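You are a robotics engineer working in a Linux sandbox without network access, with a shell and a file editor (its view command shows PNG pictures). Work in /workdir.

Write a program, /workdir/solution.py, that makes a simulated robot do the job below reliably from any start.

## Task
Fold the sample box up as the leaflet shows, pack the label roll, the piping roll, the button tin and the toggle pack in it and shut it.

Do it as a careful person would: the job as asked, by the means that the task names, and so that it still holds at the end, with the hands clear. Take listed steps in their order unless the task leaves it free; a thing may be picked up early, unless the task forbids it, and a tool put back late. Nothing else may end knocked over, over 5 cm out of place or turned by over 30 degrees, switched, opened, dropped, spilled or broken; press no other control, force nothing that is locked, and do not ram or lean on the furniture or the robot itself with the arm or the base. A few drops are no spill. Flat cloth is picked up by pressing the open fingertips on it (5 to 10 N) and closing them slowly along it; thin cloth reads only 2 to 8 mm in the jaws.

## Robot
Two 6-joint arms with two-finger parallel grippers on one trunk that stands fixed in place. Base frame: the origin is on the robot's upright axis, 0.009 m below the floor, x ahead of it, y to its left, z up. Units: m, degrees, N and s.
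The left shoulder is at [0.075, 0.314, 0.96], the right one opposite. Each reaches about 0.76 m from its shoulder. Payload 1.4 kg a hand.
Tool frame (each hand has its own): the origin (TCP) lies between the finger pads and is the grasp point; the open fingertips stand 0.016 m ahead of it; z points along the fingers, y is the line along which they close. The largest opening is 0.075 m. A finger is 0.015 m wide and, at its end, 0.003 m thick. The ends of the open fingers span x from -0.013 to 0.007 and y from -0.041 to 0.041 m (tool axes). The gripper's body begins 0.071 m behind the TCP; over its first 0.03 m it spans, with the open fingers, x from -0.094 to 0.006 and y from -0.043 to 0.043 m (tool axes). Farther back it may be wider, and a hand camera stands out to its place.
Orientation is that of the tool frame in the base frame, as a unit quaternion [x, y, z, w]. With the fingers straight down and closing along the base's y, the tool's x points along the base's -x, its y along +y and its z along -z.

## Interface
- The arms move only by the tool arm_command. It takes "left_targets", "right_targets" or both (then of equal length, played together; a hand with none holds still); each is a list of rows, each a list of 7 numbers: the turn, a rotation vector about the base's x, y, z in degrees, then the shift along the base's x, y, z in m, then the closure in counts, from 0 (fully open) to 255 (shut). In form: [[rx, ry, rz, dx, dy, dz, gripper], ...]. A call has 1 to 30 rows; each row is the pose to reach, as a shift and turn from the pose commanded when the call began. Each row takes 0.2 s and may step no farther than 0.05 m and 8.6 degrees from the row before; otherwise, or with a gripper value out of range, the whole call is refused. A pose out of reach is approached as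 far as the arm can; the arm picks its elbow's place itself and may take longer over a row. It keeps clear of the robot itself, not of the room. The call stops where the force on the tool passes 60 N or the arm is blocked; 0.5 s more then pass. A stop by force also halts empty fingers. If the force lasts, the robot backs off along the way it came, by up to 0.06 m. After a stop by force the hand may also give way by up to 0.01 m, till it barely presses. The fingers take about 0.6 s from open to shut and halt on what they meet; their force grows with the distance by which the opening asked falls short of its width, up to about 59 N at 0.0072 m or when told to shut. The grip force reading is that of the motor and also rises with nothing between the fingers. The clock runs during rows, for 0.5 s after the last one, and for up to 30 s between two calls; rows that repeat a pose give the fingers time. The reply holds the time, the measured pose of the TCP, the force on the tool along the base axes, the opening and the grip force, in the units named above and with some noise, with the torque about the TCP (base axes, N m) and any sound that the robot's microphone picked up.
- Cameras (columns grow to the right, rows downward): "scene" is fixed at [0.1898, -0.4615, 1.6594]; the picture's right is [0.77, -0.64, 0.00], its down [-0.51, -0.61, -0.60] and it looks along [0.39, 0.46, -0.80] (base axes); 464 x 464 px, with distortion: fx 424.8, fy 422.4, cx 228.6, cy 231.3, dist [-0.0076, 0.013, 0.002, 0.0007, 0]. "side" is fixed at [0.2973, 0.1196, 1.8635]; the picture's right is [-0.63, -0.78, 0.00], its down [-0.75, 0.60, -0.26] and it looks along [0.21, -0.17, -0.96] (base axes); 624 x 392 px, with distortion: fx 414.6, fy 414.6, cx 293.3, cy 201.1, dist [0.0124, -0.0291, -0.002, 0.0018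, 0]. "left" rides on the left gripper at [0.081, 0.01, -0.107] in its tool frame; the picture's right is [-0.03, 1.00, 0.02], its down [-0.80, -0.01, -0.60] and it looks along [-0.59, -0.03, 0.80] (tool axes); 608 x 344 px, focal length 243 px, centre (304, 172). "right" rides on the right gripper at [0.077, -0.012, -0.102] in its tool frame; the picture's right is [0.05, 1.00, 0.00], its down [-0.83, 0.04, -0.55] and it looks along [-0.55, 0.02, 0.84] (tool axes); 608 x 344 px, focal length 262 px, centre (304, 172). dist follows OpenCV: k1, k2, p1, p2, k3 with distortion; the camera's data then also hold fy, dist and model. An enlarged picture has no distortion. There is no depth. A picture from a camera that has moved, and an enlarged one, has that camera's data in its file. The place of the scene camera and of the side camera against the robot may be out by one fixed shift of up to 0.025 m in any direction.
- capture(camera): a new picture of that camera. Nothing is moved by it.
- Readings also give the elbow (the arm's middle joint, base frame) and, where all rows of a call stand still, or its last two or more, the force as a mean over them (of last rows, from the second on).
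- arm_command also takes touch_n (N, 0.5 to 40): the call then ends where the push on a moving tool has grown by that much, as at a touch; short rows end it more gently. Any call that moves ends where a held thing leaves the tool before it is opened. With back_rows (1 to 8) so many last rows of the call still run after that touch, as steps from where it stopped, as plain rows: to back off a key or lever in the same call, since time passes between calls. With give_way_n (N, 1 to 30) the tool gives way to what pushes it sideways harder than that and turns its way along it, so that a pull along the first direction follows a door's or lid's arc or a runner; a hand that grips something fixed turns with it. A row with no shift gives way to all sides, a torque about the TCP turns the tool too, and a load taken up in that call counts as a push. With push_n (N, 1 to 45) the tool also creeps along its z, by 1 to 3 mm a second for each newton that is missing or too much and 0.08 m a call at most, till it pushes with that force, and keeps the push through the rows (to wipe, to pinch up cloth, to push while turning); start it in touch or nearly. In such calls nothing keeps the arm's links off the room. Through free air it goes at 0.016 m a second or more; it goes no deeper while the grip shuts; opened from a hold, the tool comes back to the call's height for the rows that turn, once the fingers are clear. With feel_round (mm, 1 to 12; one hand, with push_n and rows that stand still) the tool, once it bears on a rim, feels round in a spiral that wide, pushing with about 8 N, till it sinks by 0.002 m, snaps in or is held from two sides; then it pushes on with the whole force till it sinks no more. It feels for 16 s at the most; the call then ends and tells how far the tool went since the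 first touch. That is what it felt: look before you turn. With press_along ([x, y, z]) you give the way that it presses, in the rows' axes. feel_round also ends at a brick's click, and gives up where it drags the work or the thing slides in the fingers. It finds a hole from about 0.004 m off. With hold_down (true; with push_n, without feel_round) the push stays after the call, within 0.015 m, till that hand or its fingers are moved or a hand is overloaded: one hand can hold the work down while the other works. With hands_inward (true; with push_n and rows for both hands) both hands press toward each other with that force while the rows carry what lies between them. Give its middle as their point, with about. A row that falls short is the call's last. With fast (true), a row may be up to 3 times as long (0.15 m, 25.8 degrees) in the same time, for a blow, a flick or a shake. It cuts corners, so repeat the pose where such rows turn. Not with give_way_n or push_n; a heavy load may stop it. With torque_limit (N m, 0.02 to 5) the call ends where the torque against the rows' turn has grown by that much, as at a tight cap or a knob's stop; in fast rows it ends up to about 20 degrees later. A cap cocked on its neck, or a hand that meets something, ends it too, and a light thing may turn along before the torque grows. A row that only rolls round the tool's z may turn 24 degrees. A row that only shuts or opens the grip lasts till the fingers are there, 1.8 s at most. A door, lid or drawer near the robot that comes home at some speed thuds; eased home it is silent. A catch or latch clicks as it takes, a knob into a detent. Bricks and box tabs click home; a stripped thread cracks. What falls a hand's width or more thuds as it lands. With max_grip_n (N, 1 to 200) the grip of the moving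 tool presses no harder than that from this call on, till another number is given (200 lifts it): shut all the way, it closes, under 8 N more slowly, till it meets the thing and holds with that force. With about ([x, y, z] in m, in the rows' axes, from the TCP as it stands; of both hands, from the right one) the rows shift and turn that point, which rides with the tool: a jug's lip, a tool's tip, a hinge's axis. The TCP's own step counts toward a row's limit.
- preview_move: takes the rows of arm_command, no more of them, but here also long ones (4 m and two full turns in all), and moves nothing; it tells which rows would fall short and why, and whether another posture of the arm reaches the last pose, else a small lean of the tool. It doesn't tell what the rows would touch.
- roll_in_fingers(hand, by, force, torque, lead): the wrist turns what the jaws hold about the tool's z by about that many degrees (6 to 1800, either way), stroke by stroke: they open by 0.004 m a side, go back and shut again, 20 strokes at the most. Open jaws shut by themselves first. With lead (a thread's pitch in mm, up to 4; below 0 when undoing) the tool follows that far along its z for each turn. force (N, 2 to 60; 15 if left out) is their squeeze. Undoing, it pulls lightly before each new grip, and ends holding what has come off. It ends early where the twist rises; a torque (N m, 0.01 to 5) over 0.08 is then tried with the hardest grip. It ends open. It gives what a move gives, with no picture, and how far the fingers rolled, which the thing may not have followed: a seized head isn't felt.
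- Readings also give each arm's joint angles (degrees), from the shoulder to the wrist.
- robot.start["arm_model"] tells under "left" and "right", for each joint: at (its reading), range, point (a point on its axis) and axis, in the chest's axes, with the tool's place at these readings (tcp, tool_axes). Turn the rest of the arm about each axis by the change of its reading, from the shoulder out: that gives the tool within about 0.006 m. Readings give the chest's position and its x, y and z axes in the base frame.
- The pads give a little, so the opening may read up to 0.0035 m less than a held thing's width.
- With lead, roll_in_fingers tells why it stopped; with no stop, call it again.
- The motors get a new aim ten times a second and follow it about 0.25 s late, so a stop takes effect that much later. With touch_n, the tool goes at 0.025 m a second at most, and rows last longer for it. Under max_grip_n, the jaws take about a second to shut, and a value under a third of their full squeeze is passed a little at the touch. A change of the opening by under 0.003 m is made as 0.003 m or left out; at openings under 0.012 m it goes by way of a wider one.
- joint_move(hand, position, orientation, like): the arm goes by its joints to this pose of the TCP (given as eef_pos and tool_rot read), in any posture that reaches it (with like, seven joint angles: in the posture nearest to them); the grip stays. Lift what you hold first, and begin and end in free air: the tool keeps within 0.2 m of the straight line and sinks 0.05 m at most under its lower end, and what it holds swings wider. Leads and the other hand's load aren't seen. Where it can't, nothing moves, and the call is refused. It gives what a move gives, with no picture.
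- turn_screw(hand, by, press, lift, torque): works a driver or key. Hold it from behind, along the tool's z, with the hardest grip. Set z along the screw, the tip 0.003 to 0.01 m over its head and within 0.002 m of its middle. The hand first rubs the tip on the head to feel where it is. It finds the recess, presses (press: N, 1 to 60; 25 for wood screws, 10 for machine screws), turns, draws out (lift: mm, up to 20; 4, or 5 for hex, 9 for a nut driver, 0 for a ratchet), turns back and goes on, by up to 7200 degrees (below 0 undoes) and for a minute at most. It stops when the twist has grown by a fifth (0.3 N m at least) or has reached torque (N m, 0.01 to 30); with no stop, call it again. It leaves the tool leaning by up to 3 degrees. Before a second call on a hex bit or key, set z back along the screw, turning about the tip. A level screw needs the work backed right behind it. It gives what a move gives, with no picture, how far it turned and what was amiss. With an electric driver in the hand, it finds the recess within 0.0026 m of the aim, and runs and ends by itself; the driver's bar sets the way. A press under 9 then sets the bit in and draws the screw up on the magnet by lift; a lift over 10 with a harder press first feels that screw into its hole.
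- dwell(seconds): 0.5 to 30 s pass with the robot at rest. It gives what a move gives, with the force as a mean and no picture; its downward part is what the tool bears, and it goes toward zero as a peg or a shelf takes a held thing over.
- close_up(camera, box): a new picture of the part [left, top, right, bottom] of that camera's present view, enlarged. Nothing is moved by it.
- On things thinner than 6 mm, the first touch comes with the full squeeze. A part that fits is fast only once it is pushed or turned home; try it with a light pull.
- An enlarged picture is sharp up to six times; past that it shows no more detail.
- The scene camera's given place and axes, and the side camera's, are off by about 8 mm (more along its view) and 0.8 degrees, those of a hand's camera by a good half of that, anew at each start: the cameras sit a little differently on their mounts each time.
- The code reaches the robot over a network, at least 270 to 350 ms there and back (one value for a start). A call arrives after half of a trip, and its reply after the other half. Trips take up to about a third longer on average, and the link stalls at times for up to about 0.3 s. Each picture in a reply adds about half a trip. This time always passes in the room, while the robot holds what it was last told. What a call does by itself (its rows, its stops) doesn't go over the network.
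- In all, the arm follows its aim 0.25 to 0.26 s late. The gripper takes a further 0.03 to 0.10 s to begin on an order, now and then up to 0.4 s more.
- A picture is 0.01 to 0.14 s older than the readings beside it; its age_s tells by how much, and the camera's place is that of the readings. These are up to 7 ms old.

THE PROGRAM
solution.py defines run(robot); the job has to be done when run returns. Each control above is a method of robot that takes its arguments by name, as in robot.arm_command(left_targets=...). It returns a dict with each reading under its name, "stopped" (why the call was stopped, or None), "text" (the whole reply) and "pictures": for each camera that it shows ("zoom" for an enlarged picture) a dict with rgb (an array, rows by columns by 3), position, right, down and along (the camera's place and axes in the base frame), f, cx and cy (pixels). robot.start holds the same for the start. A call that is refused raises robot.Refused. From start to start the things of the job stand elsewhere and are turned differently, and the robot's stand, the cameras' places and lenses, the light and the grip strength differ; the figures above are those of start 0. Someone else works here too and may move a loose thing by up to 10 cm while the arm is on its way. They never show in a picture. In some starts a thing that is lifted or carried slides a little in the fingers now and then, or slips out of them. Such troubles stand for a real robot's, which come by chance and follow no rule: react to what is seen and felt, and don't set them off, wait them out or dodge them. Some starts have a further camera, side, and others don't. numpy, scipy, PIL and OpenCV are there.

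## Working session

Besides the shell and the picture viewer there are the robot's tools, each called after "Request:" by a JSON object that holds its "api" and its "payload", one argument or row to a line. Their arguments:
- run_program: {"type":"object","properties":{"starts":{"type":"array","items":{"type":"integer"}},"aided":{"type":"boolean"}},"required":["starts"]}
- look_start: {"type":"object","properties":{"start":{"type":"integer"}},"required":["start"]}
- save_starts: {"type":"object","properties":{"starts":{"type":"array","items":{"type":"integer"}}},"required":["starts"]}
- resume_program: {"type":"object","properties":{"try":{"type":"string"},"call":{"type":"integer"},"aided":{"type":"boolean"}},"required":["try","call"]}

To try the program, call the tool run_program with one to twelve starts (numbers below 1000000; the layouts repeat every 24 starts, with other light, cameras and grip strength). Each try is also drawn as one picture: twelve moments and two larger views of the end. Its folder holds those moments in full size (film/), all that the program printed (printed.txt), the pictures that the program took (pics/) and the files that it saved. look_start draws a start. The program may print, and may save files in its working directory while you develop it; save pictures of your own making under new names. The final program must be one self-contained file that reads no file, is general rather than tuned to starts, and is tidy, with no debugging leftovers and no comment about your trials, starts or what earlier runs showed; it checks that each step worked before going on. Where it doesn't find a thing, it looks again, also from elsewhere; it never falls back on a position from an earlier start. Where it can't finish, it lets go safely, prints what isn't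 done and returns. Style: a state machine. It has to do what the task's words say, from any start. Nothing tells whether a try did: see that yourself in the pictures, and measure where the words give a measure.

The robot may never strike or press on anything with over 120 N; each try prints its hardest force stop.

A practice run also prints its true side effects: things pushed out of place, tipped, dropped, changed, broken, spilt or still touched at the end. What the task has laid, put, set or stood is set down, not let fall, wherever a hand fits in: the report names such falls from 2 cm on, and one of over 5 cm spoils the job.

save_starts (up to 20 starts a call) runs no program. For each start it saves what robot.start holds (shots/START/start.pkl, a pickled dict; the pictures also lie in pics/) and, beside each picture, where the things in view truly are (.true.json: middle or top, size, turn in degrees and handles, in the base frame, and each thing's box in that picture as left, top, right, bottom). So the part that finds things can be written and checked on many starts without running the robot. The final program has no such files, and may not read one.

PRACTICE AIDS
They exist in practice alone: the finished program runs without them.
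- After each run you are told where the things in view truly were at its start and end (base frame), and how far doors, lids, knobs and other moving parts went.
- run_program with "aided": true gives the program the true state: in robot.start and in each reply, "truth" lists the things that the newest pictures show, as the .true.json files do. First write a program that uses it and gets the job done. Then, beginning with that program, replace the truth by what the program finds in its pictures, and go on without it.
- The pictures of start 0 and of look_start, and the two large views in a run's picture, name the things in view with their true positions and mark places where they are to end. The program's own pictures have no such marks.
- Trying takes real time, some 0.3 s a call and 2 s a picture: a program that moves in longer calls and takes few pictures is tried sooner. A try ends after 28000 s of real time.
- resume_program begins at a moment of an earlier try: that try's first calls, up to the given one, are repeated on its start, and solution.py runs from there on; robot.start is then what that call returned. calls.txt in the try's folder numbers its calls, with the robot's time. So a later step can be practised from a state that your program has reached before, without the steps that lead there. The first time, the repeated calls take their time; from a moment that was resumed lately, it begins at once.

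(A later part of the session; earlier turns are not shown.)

```bash
cd /workdir && cat src/e_bench.py && cat src/z_dev.py && nproc
```

```text
# ----------------------------------------------------------------------------------- handling things

# Where the box is best worked on: x, y, yaw.
LID_AWAY, LID_ASLANT, LID_LEFT = vec(410, 30, -90), vec(400, 0, -50), vec(390, -50, 0)
WORK_CENTRE, WORK_WIDTH = vec(430, 30), 660
EASY, AJAR = 5, 40
EMPTY = 8  # the jaws hold no thing where they close further
ALIKE = 0.53  # the least likeness that tells a thing from the others


class Bench:
    """Looks at the table, and moves the box and the things to where the hands can work on them."""

    def __init__(self, robot):
        self.belief = Belief()
        self.arms = Arms(robot, self.belief)
        self.desk, self.calibrated = None, set()
        self.things, self.taken_at, self.packed = {}, {}, []

    def view(self, hand):
        view = self.arms.view(hand)
        if hand not in self.calibrated and self.arms.gap(hand) > 70:
            if self.belief.see_fingertips(view, self.arms.gap(hand)):
                self.calibrated.add(hand)
        return view

    def view_from(self, hand, x, y, height, heading, tilt, lean=0):
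        """A view from a place that is given for the left hand, and mirrored for the right one."""
        side = SIDE[hand]
        self.arms.travel(hand, way(vec(x, side * y, self.belief.table + height),
                                   attitude(side * heading, tilt, side * lean), 0 if hand in self.calibrated else WIDE))
        return self.view(hand)

    def look_round(self):
        """Finds the box, the table's edges, the leaflet's stand and the things."""
        arms, belief, views, found = self.arms, self.belief, [], 0
        for hand in sorted(SIDE, key=lambda hand: -SIDE[hand] * arms.read(hand)[1, 3]):
            arms.park(hand)
        for hand in SIDE:
            for spot in ((290, 130, 190, -15, -8), (400, 150, 110, -30, 20, -30), (370, 80, 110, 0, 25, 25)):
                views.append(self.view_from(hand, *spot))
                found += found and belief.see_box(views[-1]) or belief.see_box(views[-1], search=True)
            for spot in ((410, 280, 170, -90, -15), (350, 200, 170, 65, -10), (270, 370, 185, 0, -12)):
                views.append(self.view_from(hand, *spot))
                found += found and belief.see_box(views[-1])
        if found < 6:
            self.belief = arms.belief = Belief()
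            self.calibrated.clear()
            raise Trouble("the box is not to be seen")
        self.desk = Desk(belief, views)
        self.things = {thing: self.spot(thing, views) for thing in THINGS}

    def spot(self, thing, views):
        """Where on the whole table the views show the thing."""
        places = grid((430, 0), (330, 660), 3)
        allowed = np.minimum(self.desk.support(places), self.desk.clearance(places)) > 10
        seen = sight(self.belief, views, thing, places, allowed)
        if seen.likeness < ALIKE:
            raise Trouble(f"the {thing} is not to be seen")
        return seen

    def look(self, hand):
        """Finds the box from where the hand is, trusting less and less that it is as it was."""
        view, belief = self.view(hand), self.belief
        belief.unsettle([flank + " side" for flank in FLANK], 4)
        if belief.see_box(view):
            return
        for shift, turn, search in ((8, 3, False), (40, 12, True)):
            belief.unsettle(FOLDS, 5)
            belief.loosen(shift, turn)
            if belief.see_box(view, search):
                return
        raise Trouble("the box is not where it was")

    def find_box(self):
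        """Looks for the box from high up, with either hand."""
        self.belief.loosen(15, 6)
        self.belief.unsettle(FOLDS, 5)
        found = False
        for hand in SIDE:
            view = self.view_from(hand, 270, 160, 215, -25, -8)
            found = self.belief.see_box(view) or self.belief.see_box(view, search=True) or found
            self.arms.park(hand)
            if not found:
                self.belief.loosen(50, 20)
        if not found:
            raise Trouble("the box is not to be seen")

    def let_go(self):
        """Puts back a thing that is held, and draws both hands off the work, as far as they are able to."""
        arms, mishaps = self.arms, (Trouble, self.arms.robot.Refused)
        for hand in SIDE:
            with suppress(*mishaps):
                arms.go({hand: [arms.here(hand)]})
        for hand in sorted(SIDE, key=lambda hand: -arms.read(hand)[2, 3]):
            with suppress(*mishaps):
                if hand in self.taken_at and arms.gap(hand) > EMPTY:
                    arms.travel(hand, raised(self.taken_at[hand], 30), 65)
                    arms.go({hand: [self.taken_at[hand]]}, step=10)
                self.taken_at.pop(hand, None)
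                here = arms.here(hand)
                if self.tip_height(hand) < 150:
                    arms.jaws(hand, min(WIDE, arms.gap(hand) + 30 * (arms.gap(hand) > 1)))
                    with suppress(Trouble):
                        arms.go({hand: [shifted(here, -65 * here.tool[:3, 2])]}, step=15)
                arms.park(hand, 215 if self.belief.angle("back wall") > 10 else 90)

    def on_box(self, paths):
        return {hand: [framed(self.belief.box, target) for target in path] for hand, path in paths.items()}

    def work(self, paths, **options):
        """Goes through way points that are given in the box frame."""
        self.arms.go(self.on_box(paths), **options)

    def tip_height(self, hand):
        return apply(inv(self.belief.box) @ self.arms.here(hand).tool, TIP)[2]

    def visit(self, hand, target):
        """Takes the hand to a way point in the box frame and looks from there."""
        for _ in range(3):
            self.arms.travel(hand, framed(self.belief.box, target))
            self.look(hand)
            if norm(change_between(self.arms.here(hand).tool, self.belief.box @ target.tool)) < 25:
                return
        raise Trouble(f"the {hand} hand does not get to the box")

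    def visit_alone(self, hand, target):
        self.arms.park(OTHER[hand])
        self.visit(hand, target)

    def hold(self, hand, target):
        """Pins the box down with the fingertips."""
        self.visit_alone(hand, raised(target, 70))
        self.work({hand: [raised(target, 15), target._replace(push=-3 * Z)]}, step=12)
        self.arms.go({hand: [self.arms.here(hand, target.push)]})

    def take(self, hand, grip, force=25):
        """Takes a raised panel by its faces."""
        self.visit(hand, raised(grip, 78 - apply(grip.tool, TIP)[2])._replace(gap=AJAR))
        self.work({hand: [grip._replace(gap=AJAR)]}, step=12)
        if not 1 < self.arms.jaws(hand, 0, force) < 7:
            raise Trouble("the card is not between the fingers")

    def release(self, hand, grip):
        self.arms.jaws(hand, max(AJAR, self.arms.aim[hand].gap))
        self.visit(hand, raised(grip, 92 - apply(grip.tool, TIP)[2]))

    def ease(self, hand, target, frames=np.eye(4)):
        """The hand's room at a way point: degrees to a joint's stop, or as much for 3 mm to an obstacle.

        A hand that presses down needs the table under both fingers, and is commanded nearer to the robot's body.
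        One that presses hard is steady only while its wrist is hardly twisted.
        """
        tools, press = frames @ target.tool, max(0, -target.push[2])
        corners = HAND_CORNERS @ np.swapaxes(tools[..., :3, :3], -1, -2) + tools[..., None, :3, 3]
        places = corners[..., :2]
        free = np.min([self.desk.clearance(places), norm(places - SHOULDER[hand][:2], axis=-1) - 85,
                       outside_box(corners[..., ::2] - press * vec(1.5, 2.5), BODY) - BODY_MARGIN], (0, -1))
        if press:
            free = np.minimum(free, self.desk.support(places[..., :2, :]).min(-1))
        if press > 25:
            free = np.minimum(free, 75 - 1.5 * abs(joints_for(hand, tools)[..., 5]))
        return np.minimum(slack(hand, tools), free / 3)

    def ease_of(self, needs, boxes=None):
        """The least room on the way points, given in the box frame, of the left hand, the right hand and both at once."""
        boxes = self.belief.box if boxes is None else boxes
        rooms = [self.ease(hand, target, boxes) for hand in SIDE for target in needs.get(hand, ())]
        rooms += [space_between(*(boxes @ pair[hand].tool for hand in SIDE)) / 3 - 9 for pair in needs.get("both", ())]
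        return np.min(rooms, 0)

    def apart(self, places, but=None):
        """How far places lie from the things on the table, but for one."""
        return np.min([np.full(places.shape[:-1], 100), *(norm(places - seen.place, axis=-1) - THING_RADIUS
                                                          for thing, seen in self.things.items() if thing != but)], 0)

    def crowding(self, states):
        """By how much the box, at each x, y and yaw, comes too near to other things or to the table's edge."""
        outline = edge_points(panel_poses(np.eye(4), self.belief.mean[4:]), slice(None, None, 10))[:, :2]
        places = states[..., None, :2] + turned(outline, states[..., 2:])
        free = np.min([self.desk.clearance(places), places[..., 0] - 90, self.apart(places)], (0, -1))
        return np.maximum(0, 25 - free) + np.maximum(0, 50 - self.desk.support(states[..., :2]))

    def boxes_at(self, states):
        return flat_pose(states[..., 0], states[..., 1], self.belief.mean[2], states[..., 2])

    def bring(self, needs, usual):
        """Moves the box, unless the hands can reach these way points where it is. Tells whether they can."""
        def comfort(states):
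            return np.minimum(self.ease_of(needs, self.boxes_at(states)), 14) - self.crowding(states) / 2

        goal = optimise(lambda states: comfort(states) - norm((states - usual) / [60, 60, 20], axis=-1),
                        usual, vec(110, 150, 40 if self.raised_sides() else 0), 150)
        now = self.belief.mean[Belief.PLANAR]
        if comfort(now) > min(EASY, comfort(goal) - 3) and abs(wrap(now[2] - goal[2])) < 35:
            return True
        self.carry(self.route(now, goal))
        return False

    def route(self, start, goal):
        """The states through which the box gets to the goal, swerving round what is in its way."""
        parts = np.linspace(0, 1, 17)[:, None]

        def routes(swerves, end):
            return start + parts * (end - start) + swerves[..., None, :] * np.sqrt(4 * parts * (1 - parts))

        def merit(states):
            astray = np.maximum(0, norm(states[..., :2] - WORK_CENTRE, axis=-1) - 100).sum(-1)
            return -self.crowding(states).sum(-1) - (norm(np.diff(states, axis=-2), axis=-1).sum(-1) + astray) / 10

        turn = wrap(goal[2] - start[2])
        ends = [vec(*goal[:2], start[2] + by) for by in (turn - 360, turn, turn + 360) if abs(by) < 220]
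        return max((routes(optimise(lambda swerves: merit(routes(swerves, end)), ZERO, vec(100, 150, 20), 30), end)
                    for end in ends), key=merit)

    def raised_sides(self):
        return [flank for flank in FLANK if self.belief.angle(flank + " side") > 55]

    def carry(self, route):
        """Slides the box as far along the route as one grip allows: by a raised side, else by pressing on it."""
        arms, belief, boxes, sides = self.arms, self.belief, self.boxes_at(route), self.raised_sides()
        if not sides:
            grips = product(SIDE, [vec(0, y, HALF_CARD) for y in (40, 90)], range(-90, 270, 45), (-12, 0, 12, 25))
        elif belief.angle("back wall") < 10:
            grips = product(SIDE, [vec(88 * FLANK[side], 0, 22) for side in sides], (-90, 90), (-12, 0, 12, 25))
        else:
            grips = product(["right"], [vec(87 * FLANK[side], -40, 28) for side in sides], [90], (0, 12, 25))
        options = []
        for hand, place, heading, tilt in grips:
            grip = way(place, attitude(heading, tilt))
            room = np.minimum.accumulate(self.ease(hand, grip, boxes))
            count = np.count_nonzero(room > EASY)
            options.append((count, room[count - 1] - abs(tilt) / 3, hand, grip))
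        count, _, hand, grip = max(options, key=lambda option: option[:2])
        if count < 2:
            raise Trouble("the box cannot be moved")

        arms.park(OTHER[hand])
        if sides:
            push = -Z
            self.take(hand, grip)
        else:
            push = 4 * unit(boxes[-1, :3, 3] - boxes[0, :3, 3]) - 8 * Z
            self.hold(hand, grip._replace(gap=WIDE, push=-8 * Z))
        belief.mean[Belief.PLANAR] = route[count - 1]
        belief.loosen(8, 4)
        for side in sides:
            belief.expect(side + " side", belief.angle(side + " side"), 2)
        arms.go({hand: [framed(box, grip)._replace(push=push) for box in boxes[1:count]]}, step=15)
        self.release(hand, grip)

    def grasp_for(self, hand, thing, liked_tilt=4):
        """The way point at which the hand best takes the thing, its tilt and its merit."""
        _, place, yaw = self.things[thing]
        straight, options = bearing(*place - SHOULDER[hand][:2]), []
        headings = yaw + vec(0, 180) if thing == "toggle pack" else straight + np.arange(-90, 91, 30)
        for heading, tilt in product(headings, range(-24, 41, 8)):
            grasp = way(vec(*place, self.belief.table + 5), attitude(heading, tilt), WIDE)
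            fingers = apply(grasp.tool, vec([-10, -42, 10], [-10, 42, 10]))[:, :2]
            room = min(self.ease(hand, grasp), 14, self.apart(fingers, thing).min())
            options.append((grasp, tilt, room - abs(tilt - liked_tilt) / 3 - abs(wrap(heading - straight)) / 40))
        return max(options, key=lambda option: option[2])

    def find(self, hand, thing):
        """Takes the hand right above the thing, wherever that has got to."""
        for _ in range(4):
            known = self.things[thing].place
            self.arms.travel(hand, raised(self.grasp_for(hand, thing)[0], 50), 55)
            seen = sight(self.belief, [self.view(hand)], thing, grid(known, (150, 150), 3))
            if seen.likeness > 0.35 and norm(seen.place - known) < 20:
                self.things[thing] = seen
                return
            self.things[thing] = seen if seen.likeness > ALIKE else self.spot(thing, [
                self.view_from(hand, 300, 370, 185, heading, -12) for heading in (-35, 35)])
        raise Trouble(f"the {hand} hand does not get to the {thing}")

    def pick(self, hand, thing, liked_tilt=4):
        """Takes the thing, with the fingertips just clear of the table, and gives the hand's tilt."""
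        arms, (widest, force) = self.arms, (47, 5) if thing == "toggle pack" else (56, 7)
        arms.park(OTHER[hand])
        self.find(hand, thing)
        grasp, tilt, _ = self.grasp_for(hand, thing, liked_tilt)
        arms.go({hand: [raised(grasp, 28), raised(grasp, -1)]}, step=10)
        self.taken_at[hand] = grasp._replace(gap=None)
        arms.jaws(hand, 0, force)
        for _ in range(3):
            arms.go({hand: [raised(arms.here(hand), 2)]})
            if arms.jaws(hand, 0, force) <= widest:
                break
        if not EMPTY < arms.gap(hand) <= widest:
            raise Trouble(f"the {thing} is not between the fingers")
        return tilt

    def check_grip(self, hand, thing):
        if self.arms.gap(hand) < EMPTY:
            place = apply(self.belief.true_pose(hand, self.arms.stopped_at[hand]), TIP)[:2]
            self.things[thing] = self.things[thing]._replace(place=place)
            raise Trouble(f"the {thing} slipped out of the fingers")

    def convey(self, hand, thing, target):
        """Carries the thing low over the table to a way point."""
        self.arms.stopped_at = {hand: self.arms.read(hand)}
        self.arms.travel(hand, target, 36, 20)
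        self.check_grip(hand, thing)

    def put(self, hand, thing, path):
        """Sets the thing down at the end of the path and looks where it lies."""
        arms = self.arms
        self.convey(hand, thing, path[0])
        arms.go({hand: [*path[1:], path[-1]._replace(push=-2 * Z)]}, step=10)
        self.check_grip(hand, thing)
        arms.jaws(hand, 62 if "roll" in thing else arms.gap(hand) + 11)
        del self.taken_at[hand]
        place = apply(path[-1].tool, TIP)[:2]
        self.things[thing] = Sighting(1, place, bearing(*path[-1].tool[:2, 0]))
        arms.go({hand: [arms.here(hand), raised(arms.here(hand), 55)]}, step=15)
        seen = sight(self.belief, [self.view(hand)], thing, grid(place, (150, 150), 3))
        if seen.likeness > ALIKE:
            self.things[thing] = seen

    def parking_merit(self, hand, thing, places, tilts):
        """How well places suit the thing: out of the box's way, on the table, apart from the rest and in reach."""
        headings = bearing(*(places - SHOULDER[hand][:2]).T)
        frames = flat_pose(*places.T, self.belief.table + 5, headings)
        room = np.min([self.ease(hand, way(ZERO, attitude(0, tilt)), frames) for tilt in tilts], 0)
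        apart = self.apart(places, thing)
        return np.minimum(0, [2 * (room - 12), self.desk.support(places) - 50, (apart - 65) / 2, 520 - places[..., 0],
                              (SIDE[hand] * (places[..., 1] - WORK_CENTRE[1]) - WORK_WIDTH / 2) / 3]).sum(0)

    def put_aside(self, hand, thing):
        """Moves the thing out of the box's way, if it has to be. Tells whether it had to."""
        start, tilt = self.things[thing].place, self.grasp_for(hand, thing)[1]

        def best_place():
            return optimise(lambda places: self.parking_merit(hand, thing, places, (4, tilt))
                            - norm(places - start, axis=-1) / 50, vec(380, 400 * SIDE[hand]), vec(170, 150), 100)

        now, then = self.parking_merit(hand, thing, vec(start, best_place()), (np.clip(tilt, -8, 16),))
        if now > then - 12:
            return False
        tilt = self.pick(hand, thing)
        place = best_place()
        target = way(vec(*place, self.belief.table + 5), attitude(bearing(*place - SHOULDER[hand][:2]), tilt))
        self.put(hand, thing, [raised(target, 30), target])
        return True


import sys,pickle,time
from PIL import Image
np.set_printoptions(precision=1,suppress=True,linewidth=220)
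class D: q=0;n=0;truth={};seen={};last={};job=None;clock=0
def short(n): return ''.join(w[0] for w in n.split())
def note(r):
    D.seen={t['name'].replace('sample box ','').replace('lid flap','flap').replace('lid wing','wing'):t for t in r.get('truth',[])};D.truth.update(D.seen);D.clock=r.get('clock',D.clock)
def true_box():
    T=D.seen if 'sample box' in D.seen else D.truth
    if 'sample box' not in T: return None
    a=[(0,0)];b=[T['sample box']['centre'][:2]]
    for n in('left side','right side','front wall','back wall'):
        if n in T: a.append(PANELS[n].hinge[:2]);b.append(T[n]['pivot'][:2])
    a=np.array(a)@[1,1j];b=np.array(b)@[1,1j]*1000;k=np.sum((b-b.mean())*np.conj(a-a.mean()))+3000*np.exp(1j*np.radians(T['sample box']['yaw']));k/=abs(k);c=b.mean()-k*a.mean()
    return vec(c.real,c.imag,T['sample box']['centre'][2]*1000,np.degrees(np.angle(k)))
def changes():
    out=[]
    for n,t in sorted(D.seen.items()):
        if 'now' in t and abs(t['now']-D.last.get(n,0))>1.4: out.append('%s=%.0f'%(short(n),t['now']));D.last[n]=t['now']
    b=true_box()
    if b is not None:
        b=np.r_[b,D.truth['sample box'].get('tilt',0)]
        if abs(b-D.last.get('box',0)).max()>1.9: out.append('box%s'%np.round(b).astype(int));D.last['box']=b
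    return ' '.join(out)
def where():
    f=sys._getframe(2)
    while f and (not isinstance(f.f_locals.get('self'),Bench) or f.f_code.co_name=='work'): f=f.f_back
    return '%s:%d'%(f.f_code.co_name,f.f_lineno-f.f_code.co_firstlineno) if f else ''
_call=Arms.call
def call(self,control,**k):
    D.n+=1;r=_call(self,control,**k);note(r)
    if control=='capture':
        p=r['pictures'][k['camera']]
        pickle.dump(dict(p=p,hand=k['camera'],tool=self.read(k['camera']) if k['camera'] in SIDE else None,gap={h:self.gap(h) for h in SIDE},truth=D.truth,box=true_box(),mean=self.belief.mean,cov=self.belief.cov),open('%03d.pkl'%D.n,'wb'));Image.fromarray(p['rgb']).save('%03d.png'%D.n);return r
    ex=[l[:170] for l in r['text'].split('\n') if not l.startswith(('left_','right_','chest','clock','left joints','right joints','stops so far','stopped'))]
    hs=[]
    for h in SIDE:
        if h+'_targets' in k:
            B=self.belief.box;pt=self.aim[h].point.copy();pt[1]=np.sign(pt[1])*self.gap(h)/2;p=apply(inv(B)@self.here(h).tool,pt)
            if where()[:9]=='tip_front' and pt[1]>5: hs.append(str(np.round(apply(inv(B)@self.here(h).tool,pt*[1,-1,1])).astype(int)))
            if p[2]<100: hs.append('%s%s g%.0f/%.0f'%(h[0],np.round(p).astype(int),self.gap(h),r[h+'_finger_force'])+(' F%s'%np.round(B[:3,:3].T@self.aim[h].push).astype(int) if norm(self.aim[h].push)>.5 else ''))
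    print(D.n,where(),*hs,'|',changes(),*([str(r['stopped']).replace('stopped in ','').replace('the held thing ','')[:70]] if r['stopped'] else []),*ex,file=D.log)
    return r
Arms.call=call
_refine=OutlineFit.refine
def refine(self,s):
    r=_refine(self,s);D.q=max(D.q,r[0]);return r
OutlineFit.refine=refine
_see=Belief.see_box
def see(self,view,search=False):
    D.q=0;t=time.process_time();tip=lambda:apply(inv(self.box)@self.true_pose(view.hand,view.tool),TIP);a=tip();ok=_see(self,view,search);b=true_box()
    e=['%s%+.0f'%(short(n),self.angle(n)-D.seen[n]['now']) for n in FOLDS if n in D.seen and abs(self.angle(n)-D.seen[n]['now'])>2.5]
    if b is None: e=['%s=%.0f'%(short(n),self.angle(n)) for n in FOLDS if abs(self.angle(n)-D.last.get(n,0))>2];D.last.update({n:self.angle(n) for n in FOLDS if abs(self.angle(n)-D.last.get(n,0))>2})
    print(D.n,'SEE' if ok else 'MISS',view.hand[0],'search'*search,'q%.2f'%D.q,'moved',np.round(tip()-a).astype(int),'err' if b is not None else 'box',np.round(self.mean[:4] if b is None else wrap(self.mean[:4]-b)).astype(int),*e,file=D.log);return ok
Belief.see_box=see
_tips=Belief.see_fingertips
def tips(self,view,gap):
    ok=_tips(self,view,gap);print(D.n,'TIPS',ok,self.mean[self.mount[view.hand]],file=D.log);return ok
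Belief.see_fingertips=tips
_sight=sight
def sight(b,views,thing,*a):
    r=_sight(b,views,thing,*a);t=D.truth.get(thing);print(D.n,'SIGHT',thing,'%.2f'%r.likeness,r.place,'' if not t else r.place-1000*vec(*t['centre'][:2]),file=D.log);return r
_bring=Bench.bring
def bring(self,needs,usual):
    r=_bring(self,needs,usual);print(D.n,'BRING',r,self.belief.mean[[0,1,3]].round(),*[h[0]+str([int(self.ease(h,t,self.belief.box)) for t in ts]).replace(' ','') for h,ts in needs.items() if h in SIDE],'all %.0f'%self.ease_of(needs),'crowd %.0f'%self.crowding(self.belief.mean[[0,1,3]]),file=D.log);return r
Bench.bring=bring
_crease=Job.crease
def crease(self,hand,stance,furthest):
    f=stance[0];a=self.belief.angle(f);print(D.n,'STROKE',hand,*stance,'%.0f'%a,file=D.log);_crease(self,hand,stance,furthest)
    D.idle=0 if self.belief.angle(f)>max(a+2,8) else getattr(D,'idle',0)+1
    if D.idle>=CFG.get('idle',4): raise KeyError('no progress')
Job.crease=crease
def plain(o):
    if isinstance(o,(Job,Belief,Arms,Desk)): return ('obj',type(o).__name__,{k:plain(v) for k,v in o.__dict__.items() if k!='robot' and not(k=='belief' and isinstance(o,Arms))})
    if isinstance(o,(Way,Sighting)): return ('nt',type(o).__name__,list(o))
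    if type(o) is dict: return {k:plain(v) for k,v in o.items()}
    return o
def rich(o):
    if type(o) is tuple and len(o)==3 and type(o[0]) is str and o[0]=='obj': r=object.__new__(globals()[o[1]]);r.__dict__.update(rich(o[2]));return r
    if type(o) is tuple and len(o)==3 and type(o[0]) is str and o[0]=='nt': return globals()[o[1]](*o[2])
    if type(o) is dict: return {k:rich(v) for k,v in o.items()}
    return o
def run(robot):
    import traceback
    D.log=open('log.txt','w',1);cfg=dict(CFG);state=cfg.get('state','survey');job=Job(robot)
    if robot.start['clock']>0:
        j,state,D.n,D.truth,D.last=min((pickle.load(open('/workdir/runs/'+f,'rb')) for f in cfg['resume'].split()),key=lambda s:abs(rich(s[0]).arms.reply['clock']-robot.start['clock'])+1000*sum(norm(vec(*rich(s[0]).arms.reply[h+'_eef_pos'])-robot.start[h+'_eef_pos']) for h in SIDE if h+'_eef_pos' in robot.start));j=rich(j);job.arms.__dict__.update(j.__dict__.pop('arms').__dict__);job.__dict__.update(j.__dict__);job.arms.belief=job.belief;job.arms.reply=robot.start;state=cfg.get('state',state)
    note(robot.start);D.job=job;fails=0;count=Counter();upset=cfg.get('upset',False)
    for tick in range(cfg.get('ticks',150)):
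        pickle.dump((plain(job),state,D.n,D.truth,D.last),open('state%d'%D.n,'wb'));print('==',state,D.n,'t%.0f'%D.clock,file=D.log)
        count[state]+=1
        if state is None or state==cfg.get('until') or count[state]>{'shut':6,'raise_back':8,'pack':12}.get(state,40): break
        try:
            if upset: job.recover()
            upset=False;state=getattr(job,state)()
        except (Trouble,robot.Refused) as e:
            print('TROUBLE',e,file=D.log);fails+=1;upset=True
            if fails>cfg.get('fails',0): break
        except Exception: traceback.print_exc(file=D.log);break
    else: pickle.dump((plain(job),state,D.n,D.truth,D.last),open('state%d'%D.n,'wb'));print('== end',state,D.n,file=D.log)
    if state is None: job.let_go()
def snap(job,name,centre=ZERO):
    r=job.arms.robot;ims=[]
    for cam in('scene','side'):
        try: p=r.capture(camera=cam)['pictures'][cam]
        except Exception: continue
        d=apply(job.belief.box,centre)/1000-p['position'];u,v=[p['f']*(d@p[k])/(d@p['along'])+p[c] for k,c in(('right','cx'),('down','cy'))]
        ims.append(cv2.resize(r.close_up(camera=cam,box=[int(u-55),int(v-55),int(u+55),int(v+55)])['pictures']['zoom']['rgb'],(608,608)));D.n+=2
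    top=np.hstack((ims*2)[:2]);D.n+=2
    Image.fromarray(np.vstack([top,np.hstack([r.capture(camera=h)['pictures'][h]['rgb'] for h in SIDE])])).save(name+'.png')
2
```

```bash
cd /workdir && ./build "ticks=200,fails=3,idle=5" && echo ok
```

```text
ok
```

Request:
{"api": "run_program", "payload": {
  "starts": [0,3,7,8],
  "aided": true
}}

```text
start 0: the program ran to its end; ended at 1906 s after 677 calls; force stops 1, the hardest at 62 N; side effects: trim box hangs over the edge; picture: runs/099_start0/film.png
truly, at the start (base frame, m): sample box middle [0.462, 0.105, 0.75], turned -63.0 degrees; label roll middle [0.498, -0.111, 0.759]; sample box inside top [0.464, 0.106, 0.752], turned -63.0 degrees; piping roll middle [0.482, -0.208, 0.759]; button tin middle [0.45, 0.304, 0.759], turned 62.0 degrees; toggle pack middle [0.584, 0.346, 0.76], turned -33.0 degrees; sample box left side middle [0.413, 0.203, 0.75], turned to 0.0 degrees (shut 90.0, open 0.0); sample box left front ear middle [0.326, 0.159, 0.75], turned to -0.0 degrees (shut 90.0, open 0.0); sample box left back ear middle [0.497, 0.246, 0.75], turned to 0.0 degrees (shut 90.0, open 0.0)
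truly, at the end (base frame, m): sample box middle [0.382, -0.022, 0.75], turned 0.0 degrees; label roll middle [0.342, -0.047, 0.761]; sample box inside top [0.382, -0.02, 0.752], turned 0.0 degrees; piping roll middle [0.42, -0.05, 0.762]; button tin middle [0.412, 0.012, 0.762], turned -29.0 degrees; toggle pack middle [0.342, 0.001, 0.763], turned -1.0 degrees; sample box wall top middle [0.382, -0.091, 0.798], turned to 85.7 degrees (shut 90.0, open 0.0); sample box front wall middle [0.382, -0.094, 0.774], turned to 89.4 degrees (shut 90.0, open 0.0); sample box inner wall middle [0.382, -0.087, 0.775], turned to 93.4 degrees (shut 90.0, open 0.0); sample box left front ear middle [0.324, -0.09, 0.774], turned to 89.6 degrees (shut 90.0, open 0.0); sample box right front ear middle [0.439, -0.091, 0.774], turned to 89.6 degrees (shut 90.0, open 0.0); sample box left side middle [0.295, -0.022, 0.774], turned to 89.4 degrees (shut 90.0, open 0.0); sample box right side middle [0.468, -0.022, 0.774], turned to 89.9 degrees (shut 90.0, open 0.0); sample box lid middle [0.382, 0.061, 0.852], turned to 52.9 degrees (shut 90.0, open 0.0); sample box lid flap middle [0.382, 0.032, 0.931], turned to 23.3 degrees (shut 90.0, open 0.0); sample box right back ear middle [0.442, 0.046, 0.774], turned to 89.2 degrees (shut 90.0, open 0.0)
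truly, parts that move: sample box left side turns from 90 (shut) to 0 (open) degrees: 0 at the start, 0 to 131.7 on the way, 89.4 at the end; sample box left front ear turns from 90 (shut) to 0 (open) degrees: -0 at the start, -0.1 to 149.4 on the way, 89.6 at the end; sample box left back ear turns from 90 (shut) to 0 (open) degrees: 0 at the start, 0 to 154 on the way, 88.1 at the end; sample box front wall turns from 90 (shut) to 0 (open) degrees: -0 at the start, -0 to 90.9 on the way, 89.4 at the end; sample box left lid wing turns from 90 (shut) to 0 (open) degrees: 0 at the start, 0 to 165.6 on the way, 97.5 at the end; sample box wall top turns from 90 (shut) to 0 (open) degrees: -0 at the start, -0 to 98.4 on the way, 85.7 at the end; sample box inner wall turns from 90 (shut) to 0 (open) degrees: -0 at the start, -0 to 104.8 on the way, 93.4 at the end; sample box back wall turns from 90 (shut) to 0 (open) degrees: -0 at the start, -0.9 to 90.6 on the way, 52.1 at the end

start 3: the program ran to its end; ended at 1665 s after 567 calls; force stops 1, the hardest at 60 N; side effects: none; picture: runs/099_start3/film.png
truly, at the start (base frame, m): sample box middle [0.417, -0.001, 0.735], turned 137.0 degrees; label roll middle [0.392, 0.245, 0.743]; sample box inside top [0.416, -0.002, 0.737], turned 137.0 degrees; piping roll middle [0.238, 0.158, 0.743]; button tin middle [0.612, -0.267, 0.744], turned -94.0 degrees; toggle pack middle [0.538, -0.157, 0.744], turned 81.0 degrees; sample box left lid wing middle [0.36, -0.206, 0.735], turned to 0.0 degrees (shut 90.0, open 0.0); sample box left back ear middle [0.432, -0.145, 0.735], turned to 0.0 degrees (shut 90.0, open 0.0); sample box lid middle [0.29, -0.135, 0.735], turned to 0.0 degrees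 (shut 90.0, open 0.0); sample box lid flap middle [0.231, -0.198, 0.735], turned to 0.0 degrees (shut 90.0, open 0.0); sample box back wall middle [0.352, -0.07, 0.735], turned to -0.0 degrees (shut 90.0, open 0.0); sample box right side middle [0.337, 0.075, 0.735], turned to 0.0 degrees (shut 90.0, open 0.0); sample box right front ear middle [0.404, 0.145, 0.735], turned to -0.0 degrees (shut 90.0, open 0.0); sample box left side middle [0.497, -0.077, 0.735], turned to 0.0 degrees (shut 90.0, open 0.0); sample box right back ear middle [0.272, 0.006, 0.735], turned to 0.0 degrees (shut 90.0, open 0.0); sample box right lid wing middle [0.215, -0.069, 0.735], turned to 0.0 degrees (shut 90.0, open 0.0)
truly, at the end (base frame, m): sample box middle [0.396, -0.043, 0.735], turned -1.0 degrees; label roll middle [0.426, -0.01, 0.746]; sample box inside top [0.396, -0.041, 0.737], turned -1.0 degrees; piping roll middle [0.358, -0.009, 0.746]; toggle pack middle [0.426, -0.068, 0.747], turned -179.0 degrees; sample box left front ear middle [0.338, -0.111, 0.759], turned to 89.6 degrees (shut 90.0, open 0.0); sample box wall top middle [0.395, -0.112, 0.782], turned to 87.2 degrees (shut 90.0, open 0.0); sample box front wall middle [0.395, -0.115, 0.759], turned to 89.4 degrees (shut 90.0, open 0.0); sample box inner wall middle [0.396, -0.108, 0.759], turned to 91.9 degrees (shut 90.0, open 0.0); sample box lid flap middle [0.396, -0.103, 0.756], turned to 84.9 degrees (shut 90.0, open 0.0); sample box right front ear middle [0.453, -0.112, 0.759], turned to 89.6 degrees (shut 90.0, open 0.0); sample box left side middle [0.31, -0.042, 0.759], turned to 89.7 degrees (shut 90.0, open 0.0); sample box left lid wing middle [0.317, -0.038, 0.761], turned to 99.6 degrees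 (shut 90.0, open 0.0); sample box lid middle [0.396, -0.036, 0.779], turned to 94.9 degrees (shut 90.0, open 0.0); sample box left back ear middle [0.337, 0.026, 0.759], turned to 90.1 degrees (shut 90.0, open 0.0); sample box back wall middle [0.397, 0.029, 0.759], turned to 88.0 degrees (shut 90.0, open 0.0)
truly, parts that move: sample box left lid wing turns from 90 (shut) to 0 (open) degrees: 0 at the start, 0 to 168.5 on the way, 99.6 at the end; sample box left back ear turns from 90 (shut) to 0 (open) degrees: 0 at the start, -20.2 to 152.6 on the way, 90.1 at the end; sample box lid turns from 90 (shut) to 0 (open) degrees: 0 at the start, -0.2 to 94.9 on the way, 94.9 at the end; sample box lid flap turns from 90 (shut) to 0 (open) degrees: 0 at the start, 0 to 114.4 on the way, 84.9 at the end; sample box back wall turns from 90 (shut) to 0 (open) degrees: -0 at the start, -1 to 90.6 on the way, 88 at the end; sample box right side turns from 90 (shut) to 0 (open) degrees: 0 at the start, 0 to 142.1 on the way, 89.7 at the end; sample box right front ear turns from 90 (shut) to 0 (open) degrees: -0 at the start, -16.7 to 150.6 on the way, 89.6 at the end; sample box left side turns from 90 (shut) to 0 (open) degrees: 0 at the start, 0 to 143.4 on the way, 89.7 at the end

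start 7: the program ran to its end; ended at 548 s after 175 calls; force stops 0; side effects: none; picture: runs/099_start7/film.png
truly, at the start (base frame, m): sample box middle [0.438, 0.131, 0.735], turned 104.0 degrees; label roll middle [0.278, -0.112, 0.743]; sample box inside top [0.436, 0.131, 0.736], turned 104.0 degrees; piping roll middle [0.493, -0.031, 0.743]; button tin middle [0.231, 0.362, 0.743], turned 156.0 degrees; toggle pack middle [0.462, 0.396, 0.743], turned -172.0 degrees; sample box left lid wing middle [0.279, -0.011, 0.735], turned to 0.0 degrees (shut 90.0, open 0.0); sample box left back ear middle [0.372, 0.002, 0.735], turned to 0.0 degrees (shut 90.0, open 0.0); sample box lid middle [0.258, 0.087, 0.735], turned to -0.0 degrees (shut 90.0, open 0.0); sample box lid flap middle [0.175, 0.066, 0.735], turned to -0.0 degrees (shut 90.0, open 0.0); sample box back wall middle [0.345, 0.108, 0.735], turned to -0.0 degrees (shut 90.0, open 0.0); sample box right back ear middle [0.319, 0.215, 0.735], turned to 0.0 degrees (shut 90.0, open 0.0); sample box left side middle [0.464, 0.024, 0.735], turned to 0.0 degrees (shut 90.0, open 0.0); sample box right lid wing middle [0.231, 0.183, 0.735], turned to 0.0 degrees (shut 90.0, open 0.0); sample box right side middle [0.411, 0.238, 0.735], turned to 0.0 degrees (shut 90.0, open 0.0); sample box right front ear middle [0.506, 0.262, 0.735], turned to -0.0 degrees (shut 90.0, open 0.0)
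truly, at the end (base frame, m): sample box middle [0.419, -0.188, 0.735], turned 93.0 degrees; label roll middle [0.287, -0.33, 0.743]; sample box inside top [0.417, -0.188, 0.736], turned 93.0 degrees; piping roll middle [0.461, -0.344, 0.743]; button tin middle [0.298, 0.366, 0.743], turned 92.0 degrees; toggle pack middle [0.462, 0.396, 0.743], turned -172.0 degrees; sample box right side middle [0.414, -0.078, 0.735], turned to 0.0 degrees (shut 90.0, open 0.0); sample box right back ear middle [0.319, -0.082, 0.735], turned to 0.1 degrees (shut 90.0, open 0.0); sample box right front ear middle [0.511, -0.073, 0.735], turned to 0.1 degrees (shut 90.0, open 0.0); sample box back wall middle [0.324, -0.192, 0.735], turned to 0.0 degrees (shut 90.0, open 0.0); sample box front wall middle [0.514, -0.183, 0.735], turned to 0.2 degrees (shut 90.0, open 0.0); sample box right lid wing middle [0.226, -0.096, 0.735], turned to 0.0 degrees (shut 90.0, open 0.0); sample box wall top middle [0.541, -0.182, 0.735], turned to -0.0 degrees (shut 90.0, open 0.0); sample box inner wall middle [0.567, -0.181, 0.735], turned to -0.0 degrees (shut 90.0, open 0.0); sample box lid middle [0.234, -0.196, 0.735], turned to -0.0 degrees (shut 90.0, open 0.0); sample box left side middle [0.424, -0.298, 0.735], turned to -0.0 degrees (shut 90.0, open 0.0)
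truly, parts that move: sample box left lid wing turns from 90 (shut) to 0 (open) degrees: 0 at the start, 0 to 0.1 on the way, 0.1 at the end; sample box left back ear turns from 90 (shut) to 0 (open) degrees: 0 at the start, 0 to 0.3 on the way, 0.3 at the end; sample box lid turns from 90 (shut) to 0 (open) degrees: -0 at the start, -0.1 to -0 on the way, -0 at the end; sample box lid flap turns from 90 (shut) to 0 (open) degrees: -0 at the start, -0 to -0 on the way, -0 at the end; sample box back wall turns from 90 (shut) to 0 (open) degrees: -0 at the start, -0 to 0.1 on the way, 0 at the end; sample box right back ear turns from 90 (shut) to 0 (open) degrees: 0 at the start, 0 to 0.1 on the way, 0.1 at the end; sample box left side turns from 90 (shut) to 0 (open) degrees: 0 at the start, 0 to 0.9 on the way, -0 at the end; sample box right lid wing turns from 90 (shut) to 0 (open) degrees: 0 at the start, 0 to 0 on the way, 0 at the end

start 8: the program ran to its end; ended at 1924 s after 672 calls; force stops 0; side effects: none; picture: runs/099_start8/film.png
truly, at the start (base frame, m): sample box middle [0.456, -0.117, 0.738], turned -123.0 degrees; label roll middle [0.535, 0.1, 0.747]; sample box inside top [0.457, -0.118, 0.74], turned -123.0 degrees; piping roll middle [0.34, -0.315, 0.747]; button tin middle [0.535, -0.464, 0.747], turned 4.0 degrees; toggle pack middle [0.376, 0.151, 0.746], turned 140.0 degrees; sample box right front ear middle [0.314, -0.157, 0.738], turned to -0.0 degrees (shut 90.0, open 0.0); sample box right side middle [0.396, -0.21, 0.738], turned to 0.0 degrees (shut 90.0, open 0.0); sample box right back ear middle [0.476, -0.261, 0.738], turned to 0.0 degrees (shut 90.0, open 0.0); sample box inner wall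 middle [0.331, -0.037, 0.738], turned to 0.0 degrees (shut 90.0, open 0.0); sample box wall top middle [0.353, -0.051, 0.738], turned to -0.0 degrees (shut 90.0, open 0.0); sample box front wall middle [0.375, -0.066, 0.738], turned to -0.0 degrees (shut 90.0, open 0.0); sample box left front ear middle [0.433, 0.028, 0.738], turned to -0.0 degrees (shut 90.0, open 0.0); sample box back wall middle [0.536, -0.169, 0.738], turned to -0.0 degrees (shut 90.0, open 0.0); sample box right lid wing middle [0.56, -0.303, 0.738], turned to 0.0 degrees (shut 90.0, open 0.0); sample box left side middle [0.515, -0.024, 0.738], turned to 0.0 degrees (shut 90.0, open 0.0)
truly, at the end (base frame, m): sample box middle [0.401, -0.052, 0.738], turned -4.0 degrees; label roll middle [0.428, -0.021, 0.75]; sample box inside top [0.401, -0.05, 0.74], turned -4.0 degrees; piping roll middle [0.366, -0.078, 0.75]; button tin middle [0.436, -0.074, 0.75], turned -161.0 degrees; toggle pack middle [0.372, -0.012, 0.749], turned 171.0 degrees; sample box lid middle [0.407, 0.032, 0.84], turned to 52.7 degrees (shut 90.0, open 0.0); sample box lid flap middle [0.405, 0.003, 0.919], turned to 25.8 degrees (shut 90.0, open 0.0); sample box left lid wing middle [0.326, 0.02, 0.838], turned to 97.1 degrees (shut 90.0, open 0.0); sample box wall top middle [0.396, -0.12, 0.786], turned to 84.1 degrees (shut 90.0, open 0.0); sample box front wall middle [0.396, -0.123, 0.762], turned to 89.4 degrees (shut 90.0, open 0.0); sample box inner wall middle [0.396, -0.116, 0.763], turned to 95.0 degrees (shut 90.0, open 0.0); sample box right lid wing middle [0.487, 0.008, 0.838], turned to 90.0 degrees (shut 90.0, open 0.0); sample box back wall middle [0.407, 0.034, 0.757], turned to 51.9 degrees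 (shut 90.0, open 0.0); sample box left back ear middle [0.346, 0.021, 0.762], turned to 88.4 degrees (shut 90.0, open 0.0); sample box left front ear middle [0.339, -0.116, 0.762], turned to 89.6 degrees (shut 90.0, open 0.0)
truly, parts that move: sample box right front ear turns from 90 (shut) to 0 (open) degrees: -0 at the start, -16.5 to 149.3 on the way, 89.6 at the end; sample box right side turns from 90 (shut) to 0 (open) degrees: 0 at the start, 0 to 142 on the way, 90.2 at the end; sample box right back ear turns from 90 (shut) to 0 (open) degrees: 0 at the start, -16.5 to 153.4 on the way, 90.1 at the end; sample box inner wall turns from 90 (shut) to 0 (open) degrees: 0 at the start, -0.1 to 110.6 on the way, 95 at the end; sample box wall top turns from 90 (shut) to 0 (open) degrees: -0 at the start, -0.1 to 97.8 on the way, 84.1 at the end; sample box front wall turns from 90 (shut) to 0 (open) degrees: -0 at the start, -0 to 91 on the way, 89.4 at the end; sample box left front ear turns from 90 (shut) to 0 (open) degrees: -0 at the start, -6 to 149.7 on the way, 89.6 at the end; sample box back wall turns from 90 (shut) to 0 (open) degrees: -0 at the start, -1 to 90.6 on the way, 51.9 at the end
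```

```bash
cd /workdir && ./sm 099
```

```text
099_start0 |survey@0 miss24 |clear_table@26 |sides@71 r:rs24 0 stop86 miss92 1 miss99 10 miss106 13 28 44 l:ls8 0 15 l:ls16 26 39 |ears@178 |front@248 |wings@308 l:lw0 0 23 34 stop339 61 r:rw24 0 stop379 miss386 15 37 |flap@410 l:f8 0 miss428 8 miss435 14 34 |raise_back@449 miss464 miss500 |pack@500 miss561 |shut@579 miss624 miss624 miss624 !(box is not where it was) miss643 miss643 miss643 !(box is not where it was) miss660 miss660 miss660 !(box is not where it was) miss677 miss677 miss677 !(box is not where it was) t1864
099_start3 |survey@0 |clear_table@26 |sides@71 r:ls16 0 18 33 52 r:rs8 0 19 36 54 |ears@132 |front@202 stop250 |wings@264 l:rw8 0 22 33 stop295 73 l:lw0 -0 stop324 8 15 36 92 |flap@358 l:f8 -0 23 36 |raise_back@391 |pack@434 |shut@513 miss526 |None@559 t1643
099_start7 |survey@0 miss24 |clear_table@26 |sides@60 r:ls8 -0 miss80 -1 miss87 r:ls16 0 miss94 r:ls24 0 miss103 r:ls8 24 r:rs8 -0 miss127 -0 41 1 miss150 r:ls8 -0 miss159 r:rs8 -1 0 miss175     if D.idle>=CFG.get('idle',4): raise KeyError('no progress') KeyError: 'no progress' t522
099_start8 |survey@0 miss10 !(toggle pack is not to be seen) miss42 |clear_table@58 |sides@92 l:ls8 0 21 -2 21 12 31 46 l:rs8 -1 miss162 14 31 51 |ears@183 |front@250 stop281 stop302 |wings@316 l:lw0 0 miss335 miss335 miss335 !(box is not where it was) 9 26 48 !(left hand cannot reach its work) 44 r:rw24 -0 22 33 |flap@447 l:f16 -0 miss457 l:f8 11 29 miss471 42 miss480 40 |raise_back@489 miss548 |pack@548 miss574 |shut@627 miss672 miss672 miss672 !(box is not where it was) t1848
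```

```bash
cd /workdir && W=170 M=50 ./rg 099 0 579 626; W=170 M=50 ./rg 099 8 627 672; W=170 M=50 ./rg 099 3 513 559
```

```text
581 SEE r q0.98 m[1 -1 0] e[4 9 1 2] rfe-9 rw+7 lfe-5
584 carry:30 r[87 -38 28] g2/22 F[0 0 -1] | box[384 -54 750 -2 0]
585 release:1 r[86 -40 25] g40/0 F[0 0 -1]
587 SEE r q0.97 m[-1 -2 0] e[7 7 1 1] rfe-9 rw+7 lfe-5
587 BRING False [391. -47. -0.] r[40,34,34] l[25,48,40] all 26 crowd 0
587 BRING True [391. -47. -0.] r[40,34,34] l[25,48,40] all 26 crowd 0
589 SEE r q0.95 m[0 0 0] e[7 7 1 1] rfe-8 lfe-5
592 SEE l q0.88 m[0 0 0] e[7 7 1 1] rfe-8 lfe-5
595 push_lid:9 | bw=54
596 push_lid:9 | bw=64 box[383 -57 750 -1 0]
597 push_lid:9 | bw=73 l=17
598 push_lid:9 | bw=84 l=20
599 push_lid:9 | bw=90 l=25
601 push_lid:9 | l=31
602 push_lid:9 | l=36
603 push_lid:9 | l=45
604 push_lid:9 | l=51
605 push_lid:9 l[1 1 95] g0/42 F[0 -1 0] | l=56
606 tuck_flap:3 l[-1 1 92] g0/42 F[0 0 -2] | l=59 box[381 -56 750 -1 0]
608 SEE r q0.97 m[1 0 0] e[6 9 1 1] f-3 rs+3
610 tuck_flap:11 l[-1 3 85] g0/42 F[0 0 -2] r[0 -64 90] g0/45 | l=65 box[378 -50 750 0 0]
611 tuck_flap:11 l[-1 2 81] g0/42 F[0 -1 -2] r[0 -62 81] g0/46 F[0 1 -1] | f=72 l=67
612 tuck_flap:11 l[0 1 78] g0/43 F[0 -1 -1] r[1 -59 73] g0/45 F[0 2 -1] | f=82 l=70
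613 tuck_flap:11 l[-2 -6 79] g0/42 F[0 -2 -1] r[1 -59 69] g0/45 F[0 3 -1] | l=72 box[378 -46 750 1 0]
614 tuck_flap:11 l[-1 -8 76] g0/42 F[0 -2 0] r[1 -59 64] g0/45 F[0 3 -1] | f=78 l=74 box[378 -44 750 2 0]
615 tuck_flap:11 l[-1 -9 75] g0/42 F[0 -2 0] r[2 -60 63] g0/45 F[0 2 -1]
616 tuck_flap:11 l[-1 -11 68] g0/42 F[0 -2 -1] r[0 -62 57] g0/46 F[0 2 -1] | f=69 l=79
617 tuck_flap:11 l[0 -13 66] g0/43 F[0 -2 -2] r[0 -63 58] g0/45 F[0 1 0] | f=64 l=80 box[379 -47 750 1 0]
618 tuck_flap:11 l[0 -13 66] g0/42 F[0 -2 -2] r[0 -62 63] g0/45 F[0 1 1]
620 press_lid:3 l[0 -15 55] g0/42 F[0 0 -10] | f=6 l=88
622 press_lid:5 | bw=60 f=23 lbe=88 l=59 box[382 -22 750 0 0]
624 MISS l q0.18 m[0 0 0] e[5 -25 1 1] bw+26 l+33 f+67 lbe+5
624 MISS l q0.43 m[0 0 0] e[5 -25 1 1] bw+26 l+33 f+67 lbe+5
624 MISS l search q0.55 m[0 0 0] e[5 -25 1 1] bw+26 l+33 f+67 lbe+5

629 SEE r q0.97 m[1 0 0] e[1 4 3 1]0 rfe-7 ls+3 lfe-6
632 carry:30 r[90 -40 29] g2/29 F[0 0 -1] | box[393 -52 738 -2 0]
633 release:1 r[85 -43 24] g40/0 F[0 0 -1]
635 SEE r q0.94 m[-3 -2 0] e[1 5 3 1]0 rfe-7 lfe-6
635 BRING False [394. -47. -1.] r[40,34,34] l[25,48,40] all 26 crowd 0
635 BRING True [394. -47. -1.] r[40,34,34] l[25,48,40] all 26 crowd 0
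637 SEE r q0.95 m[0 1 0] e[1 4 3 1]0 rfe-7 lfe-6
640 SEE l q1.00 m[-1 0 0] e[1 4 3 1]0 rfe-6 lfe-6
642 push_lid:9 l[1 165 96] g0/40 F[0 2 1]
643 push_lid:9 | bw=54
644 push_lid:9 | bw=65
645 push_lid:9 | bw=76 l=11 box[393 -54 738 -2 0]
646 push_lid:9 | bw=87 l=12
647 push_lid:9 | bw=90 l=23
649 push_lid:9 | l=32
650 push_lid:9 | l=38
651 push_lid:9 | l=44
652 push_lid:9 | l=50
653 push_lid:9 l[1 1 94] g0/40 F[0 -1 0] | l=56
654 tuck_flap:3 l[1 0 93] g0/40 F[0 0 -2]
656 SEE r q0.97 m[1 0 0] e[0 7 3 1]0 f-3 lw-3
657 tuck_flap:10 | l=57
658 tuck_flap:11 l[0 0 85] g0/40 F[0 0 -2] r[0 -63 91] g0/42 F[0 1 0] | bw=88 f=72 l=65
659 tuck_flap:11 l[-2 -1 84] g0/40 F[0 0 -1] r[0 -59 82] g0/42 F[0 1 -1] | f=79 l=68 box[392 -49 738 -2 0]
660 tuck_flap:11 l[-5 -4 80] g0/40 F[0 0 -1] r[1 -58 73] g0/42 F[0 1 -1] | l=72 box[393 -45 738 -1 0]
661 tuck_flap:11 l[-4 -4 78] g0/40 F[0 0 0] r[2 -59 71] g0/42 F[0 1 0]
662 tuck_flap:11 l[-4 -5 74] g0/40 F[0 0 -1] r[2 -59 64] g0/42 F[0 1 -1] | l=77
663 tuck_flap:11 l[-4 -7 73] g0/40 F[1 -1 -1] r[2 -61 62] g0/42 F[0 1 -1] | f=76
664 tuck_flap:11 l[-2 -9 72] g0/40 F[1 -1 -2] r[2 -62 62] g0/43 F[-1 1 -1] | box[395 -46 738 -2 0]
665 tuck_flap:11 l[0 -12 73] g0/40 F[2 -3 -3] r[2 -64 62] g0/42 F[-1 1 -1] | bw=90 f=79 l=74 box[397 -48 738 -3 0]
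666 tuck_flap:11 l[1 -12 73] g0/40 F[2 -4 -5] r[2 -64 62] g0/42 F[-1 2 -2]
667 tuck_flap:13 r[1 -126 84] g0/43 | f=52 l=83 box[402 -52 738 -4 0]
668 press_lid:3 l[6 -19 54] g0/40 F[0 0 -10] | f=8 l=88
670 press_lid:5 | bw=52 f=26 l=53
672 MISS l q0.45 m[0 0 0] e[-8 4 3 4]0 bw+34 l+39 f+64 lfe-6 lw-3
672 MISS l q0.51 m[0 0 0] e[-8 4 3 4]0 bw+34 l+39 f+64 lfe-6 lw-3
672 MISS l search q0.52 m[0 0 0] e[-8 4 3 4]0 bw+34 l+39 f+64 lfe-6 lw-3

515 SEE r q0.99 m[0 -1 0] e[-3 -2 2 -1]
518 carry:30 r[86 -38 29] g2/28 F[0 0 -1] | box[395 -45 735 -1 0]
519 release:1 r[85 -40 26] g40/0 F[0 0 -1]
521 SEE r q0.98 m[1 -1 0] e[-5 -1 2 -1]
521 BRING False [390. -47. -2.] r[38,34,35] l[26,48,38] all 26 crowd 0
521 BRING True [390. -47. -2.] r[38,34,35] l[26,48,38] all 26 crowd 0
523 SEE r q0.99 m[-1 -2 0] e[-4 1 2 -1] rs-5
525 visit:3 | l=-0
526 MISS l q0.56 m[0 0 0] e[-4 1 2 -1] rs-5
526 SEE l q0.95 m[2 3 0] e[-6 -2 2 -1] rs-5
529 push_lid:9 | bw=56
530 push_lid:9 | bw=68 l=2
531 push_lid:9 | bw=80 l=4
532 push_lid:9 | bw=90 l=5
533 push_lid:9 | l=24
535 push_lid:9 | l=31
536 push_lid:9 | l=37
537 push_lid:9 | l=44
538 push_lid:9 | l=50 box[395 -47 735 -1 0]
539 push_lid:9 l[1 1 93] g0/41 F[0 -2 -1] | l=57
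540 tuck_flap:3 l[1 1 93] g0/41 F[0 0 -2]
542 SEE r q0.91 m[-4 -3 0] e[-3 3 2 0]
543 tuck_flap:10 | f=70 l=59
544 tuck_flap:11 l[-1 1 86] g0/41 F[0 0 -2] r[-1 -64 89] g0/41 F[0 1 0] | bw=84 f=79 l=69
545 tuck_flap:11 l[-3 -2 85] g0/41 F[0 0 -2] r[-1 -60 83] g0/40 F[1 2 -1] | f=90
546 tuck_flap:11 l[-2 -3 78] g0/41 F[0 0 -1] r[3 -59 73] g0/40 F[1 2 -1] | f=91 l=75 box[396 -43 735 -1 0]
547 tuck_flap:11 l[0 -5 81] g0/41 F[0 0 -1] r[3 -59 69] g0/41 F[0 2 -1] | f=93
548 tuck_flap:11 l[0 -7 75] g0/41 F[0 -1 -1] r[-1 -60 62] g0/41 F[0 2 0] | bw=86 f=94 l=77
549 tuck_flap:11 l[0 -8 72] g0/41 F[0 -1 -1] r[-1 -61 59] g0/41 F[0 2 0] | l=79
550 tuck_flap:11 l[0 -10 68] g0/41 F[0 -1 -1] r[-1 -62 60] g0/40 F[0 2 0] | f=92 l=82
551 tuck_flap:11 l[0 -10 66] g0/41 F[0 -1 -1] r[1 -61 61] g0/40 F[0 2 0] | l=83
552 tuck_flap:11 l[0 -11 65] g0/41 F[0 -2 -2] r[0 -62 60] g0/41 F[0 1 0]
553 tuck_flap:13 r[0 -126 83] g0/41 | bw=87
554 press_lid:3 l[2 -15 48] g0/40 F[0 0 -10] | bw=88 f=85 l=94
558 SEE l q0.97 m[5 1 0] e[-9 -2 2 0] l+7 f+5
559 SEE r q0.88 m[-1 -1 -1] e[-7 -1 2 0] l-4 f+5
```

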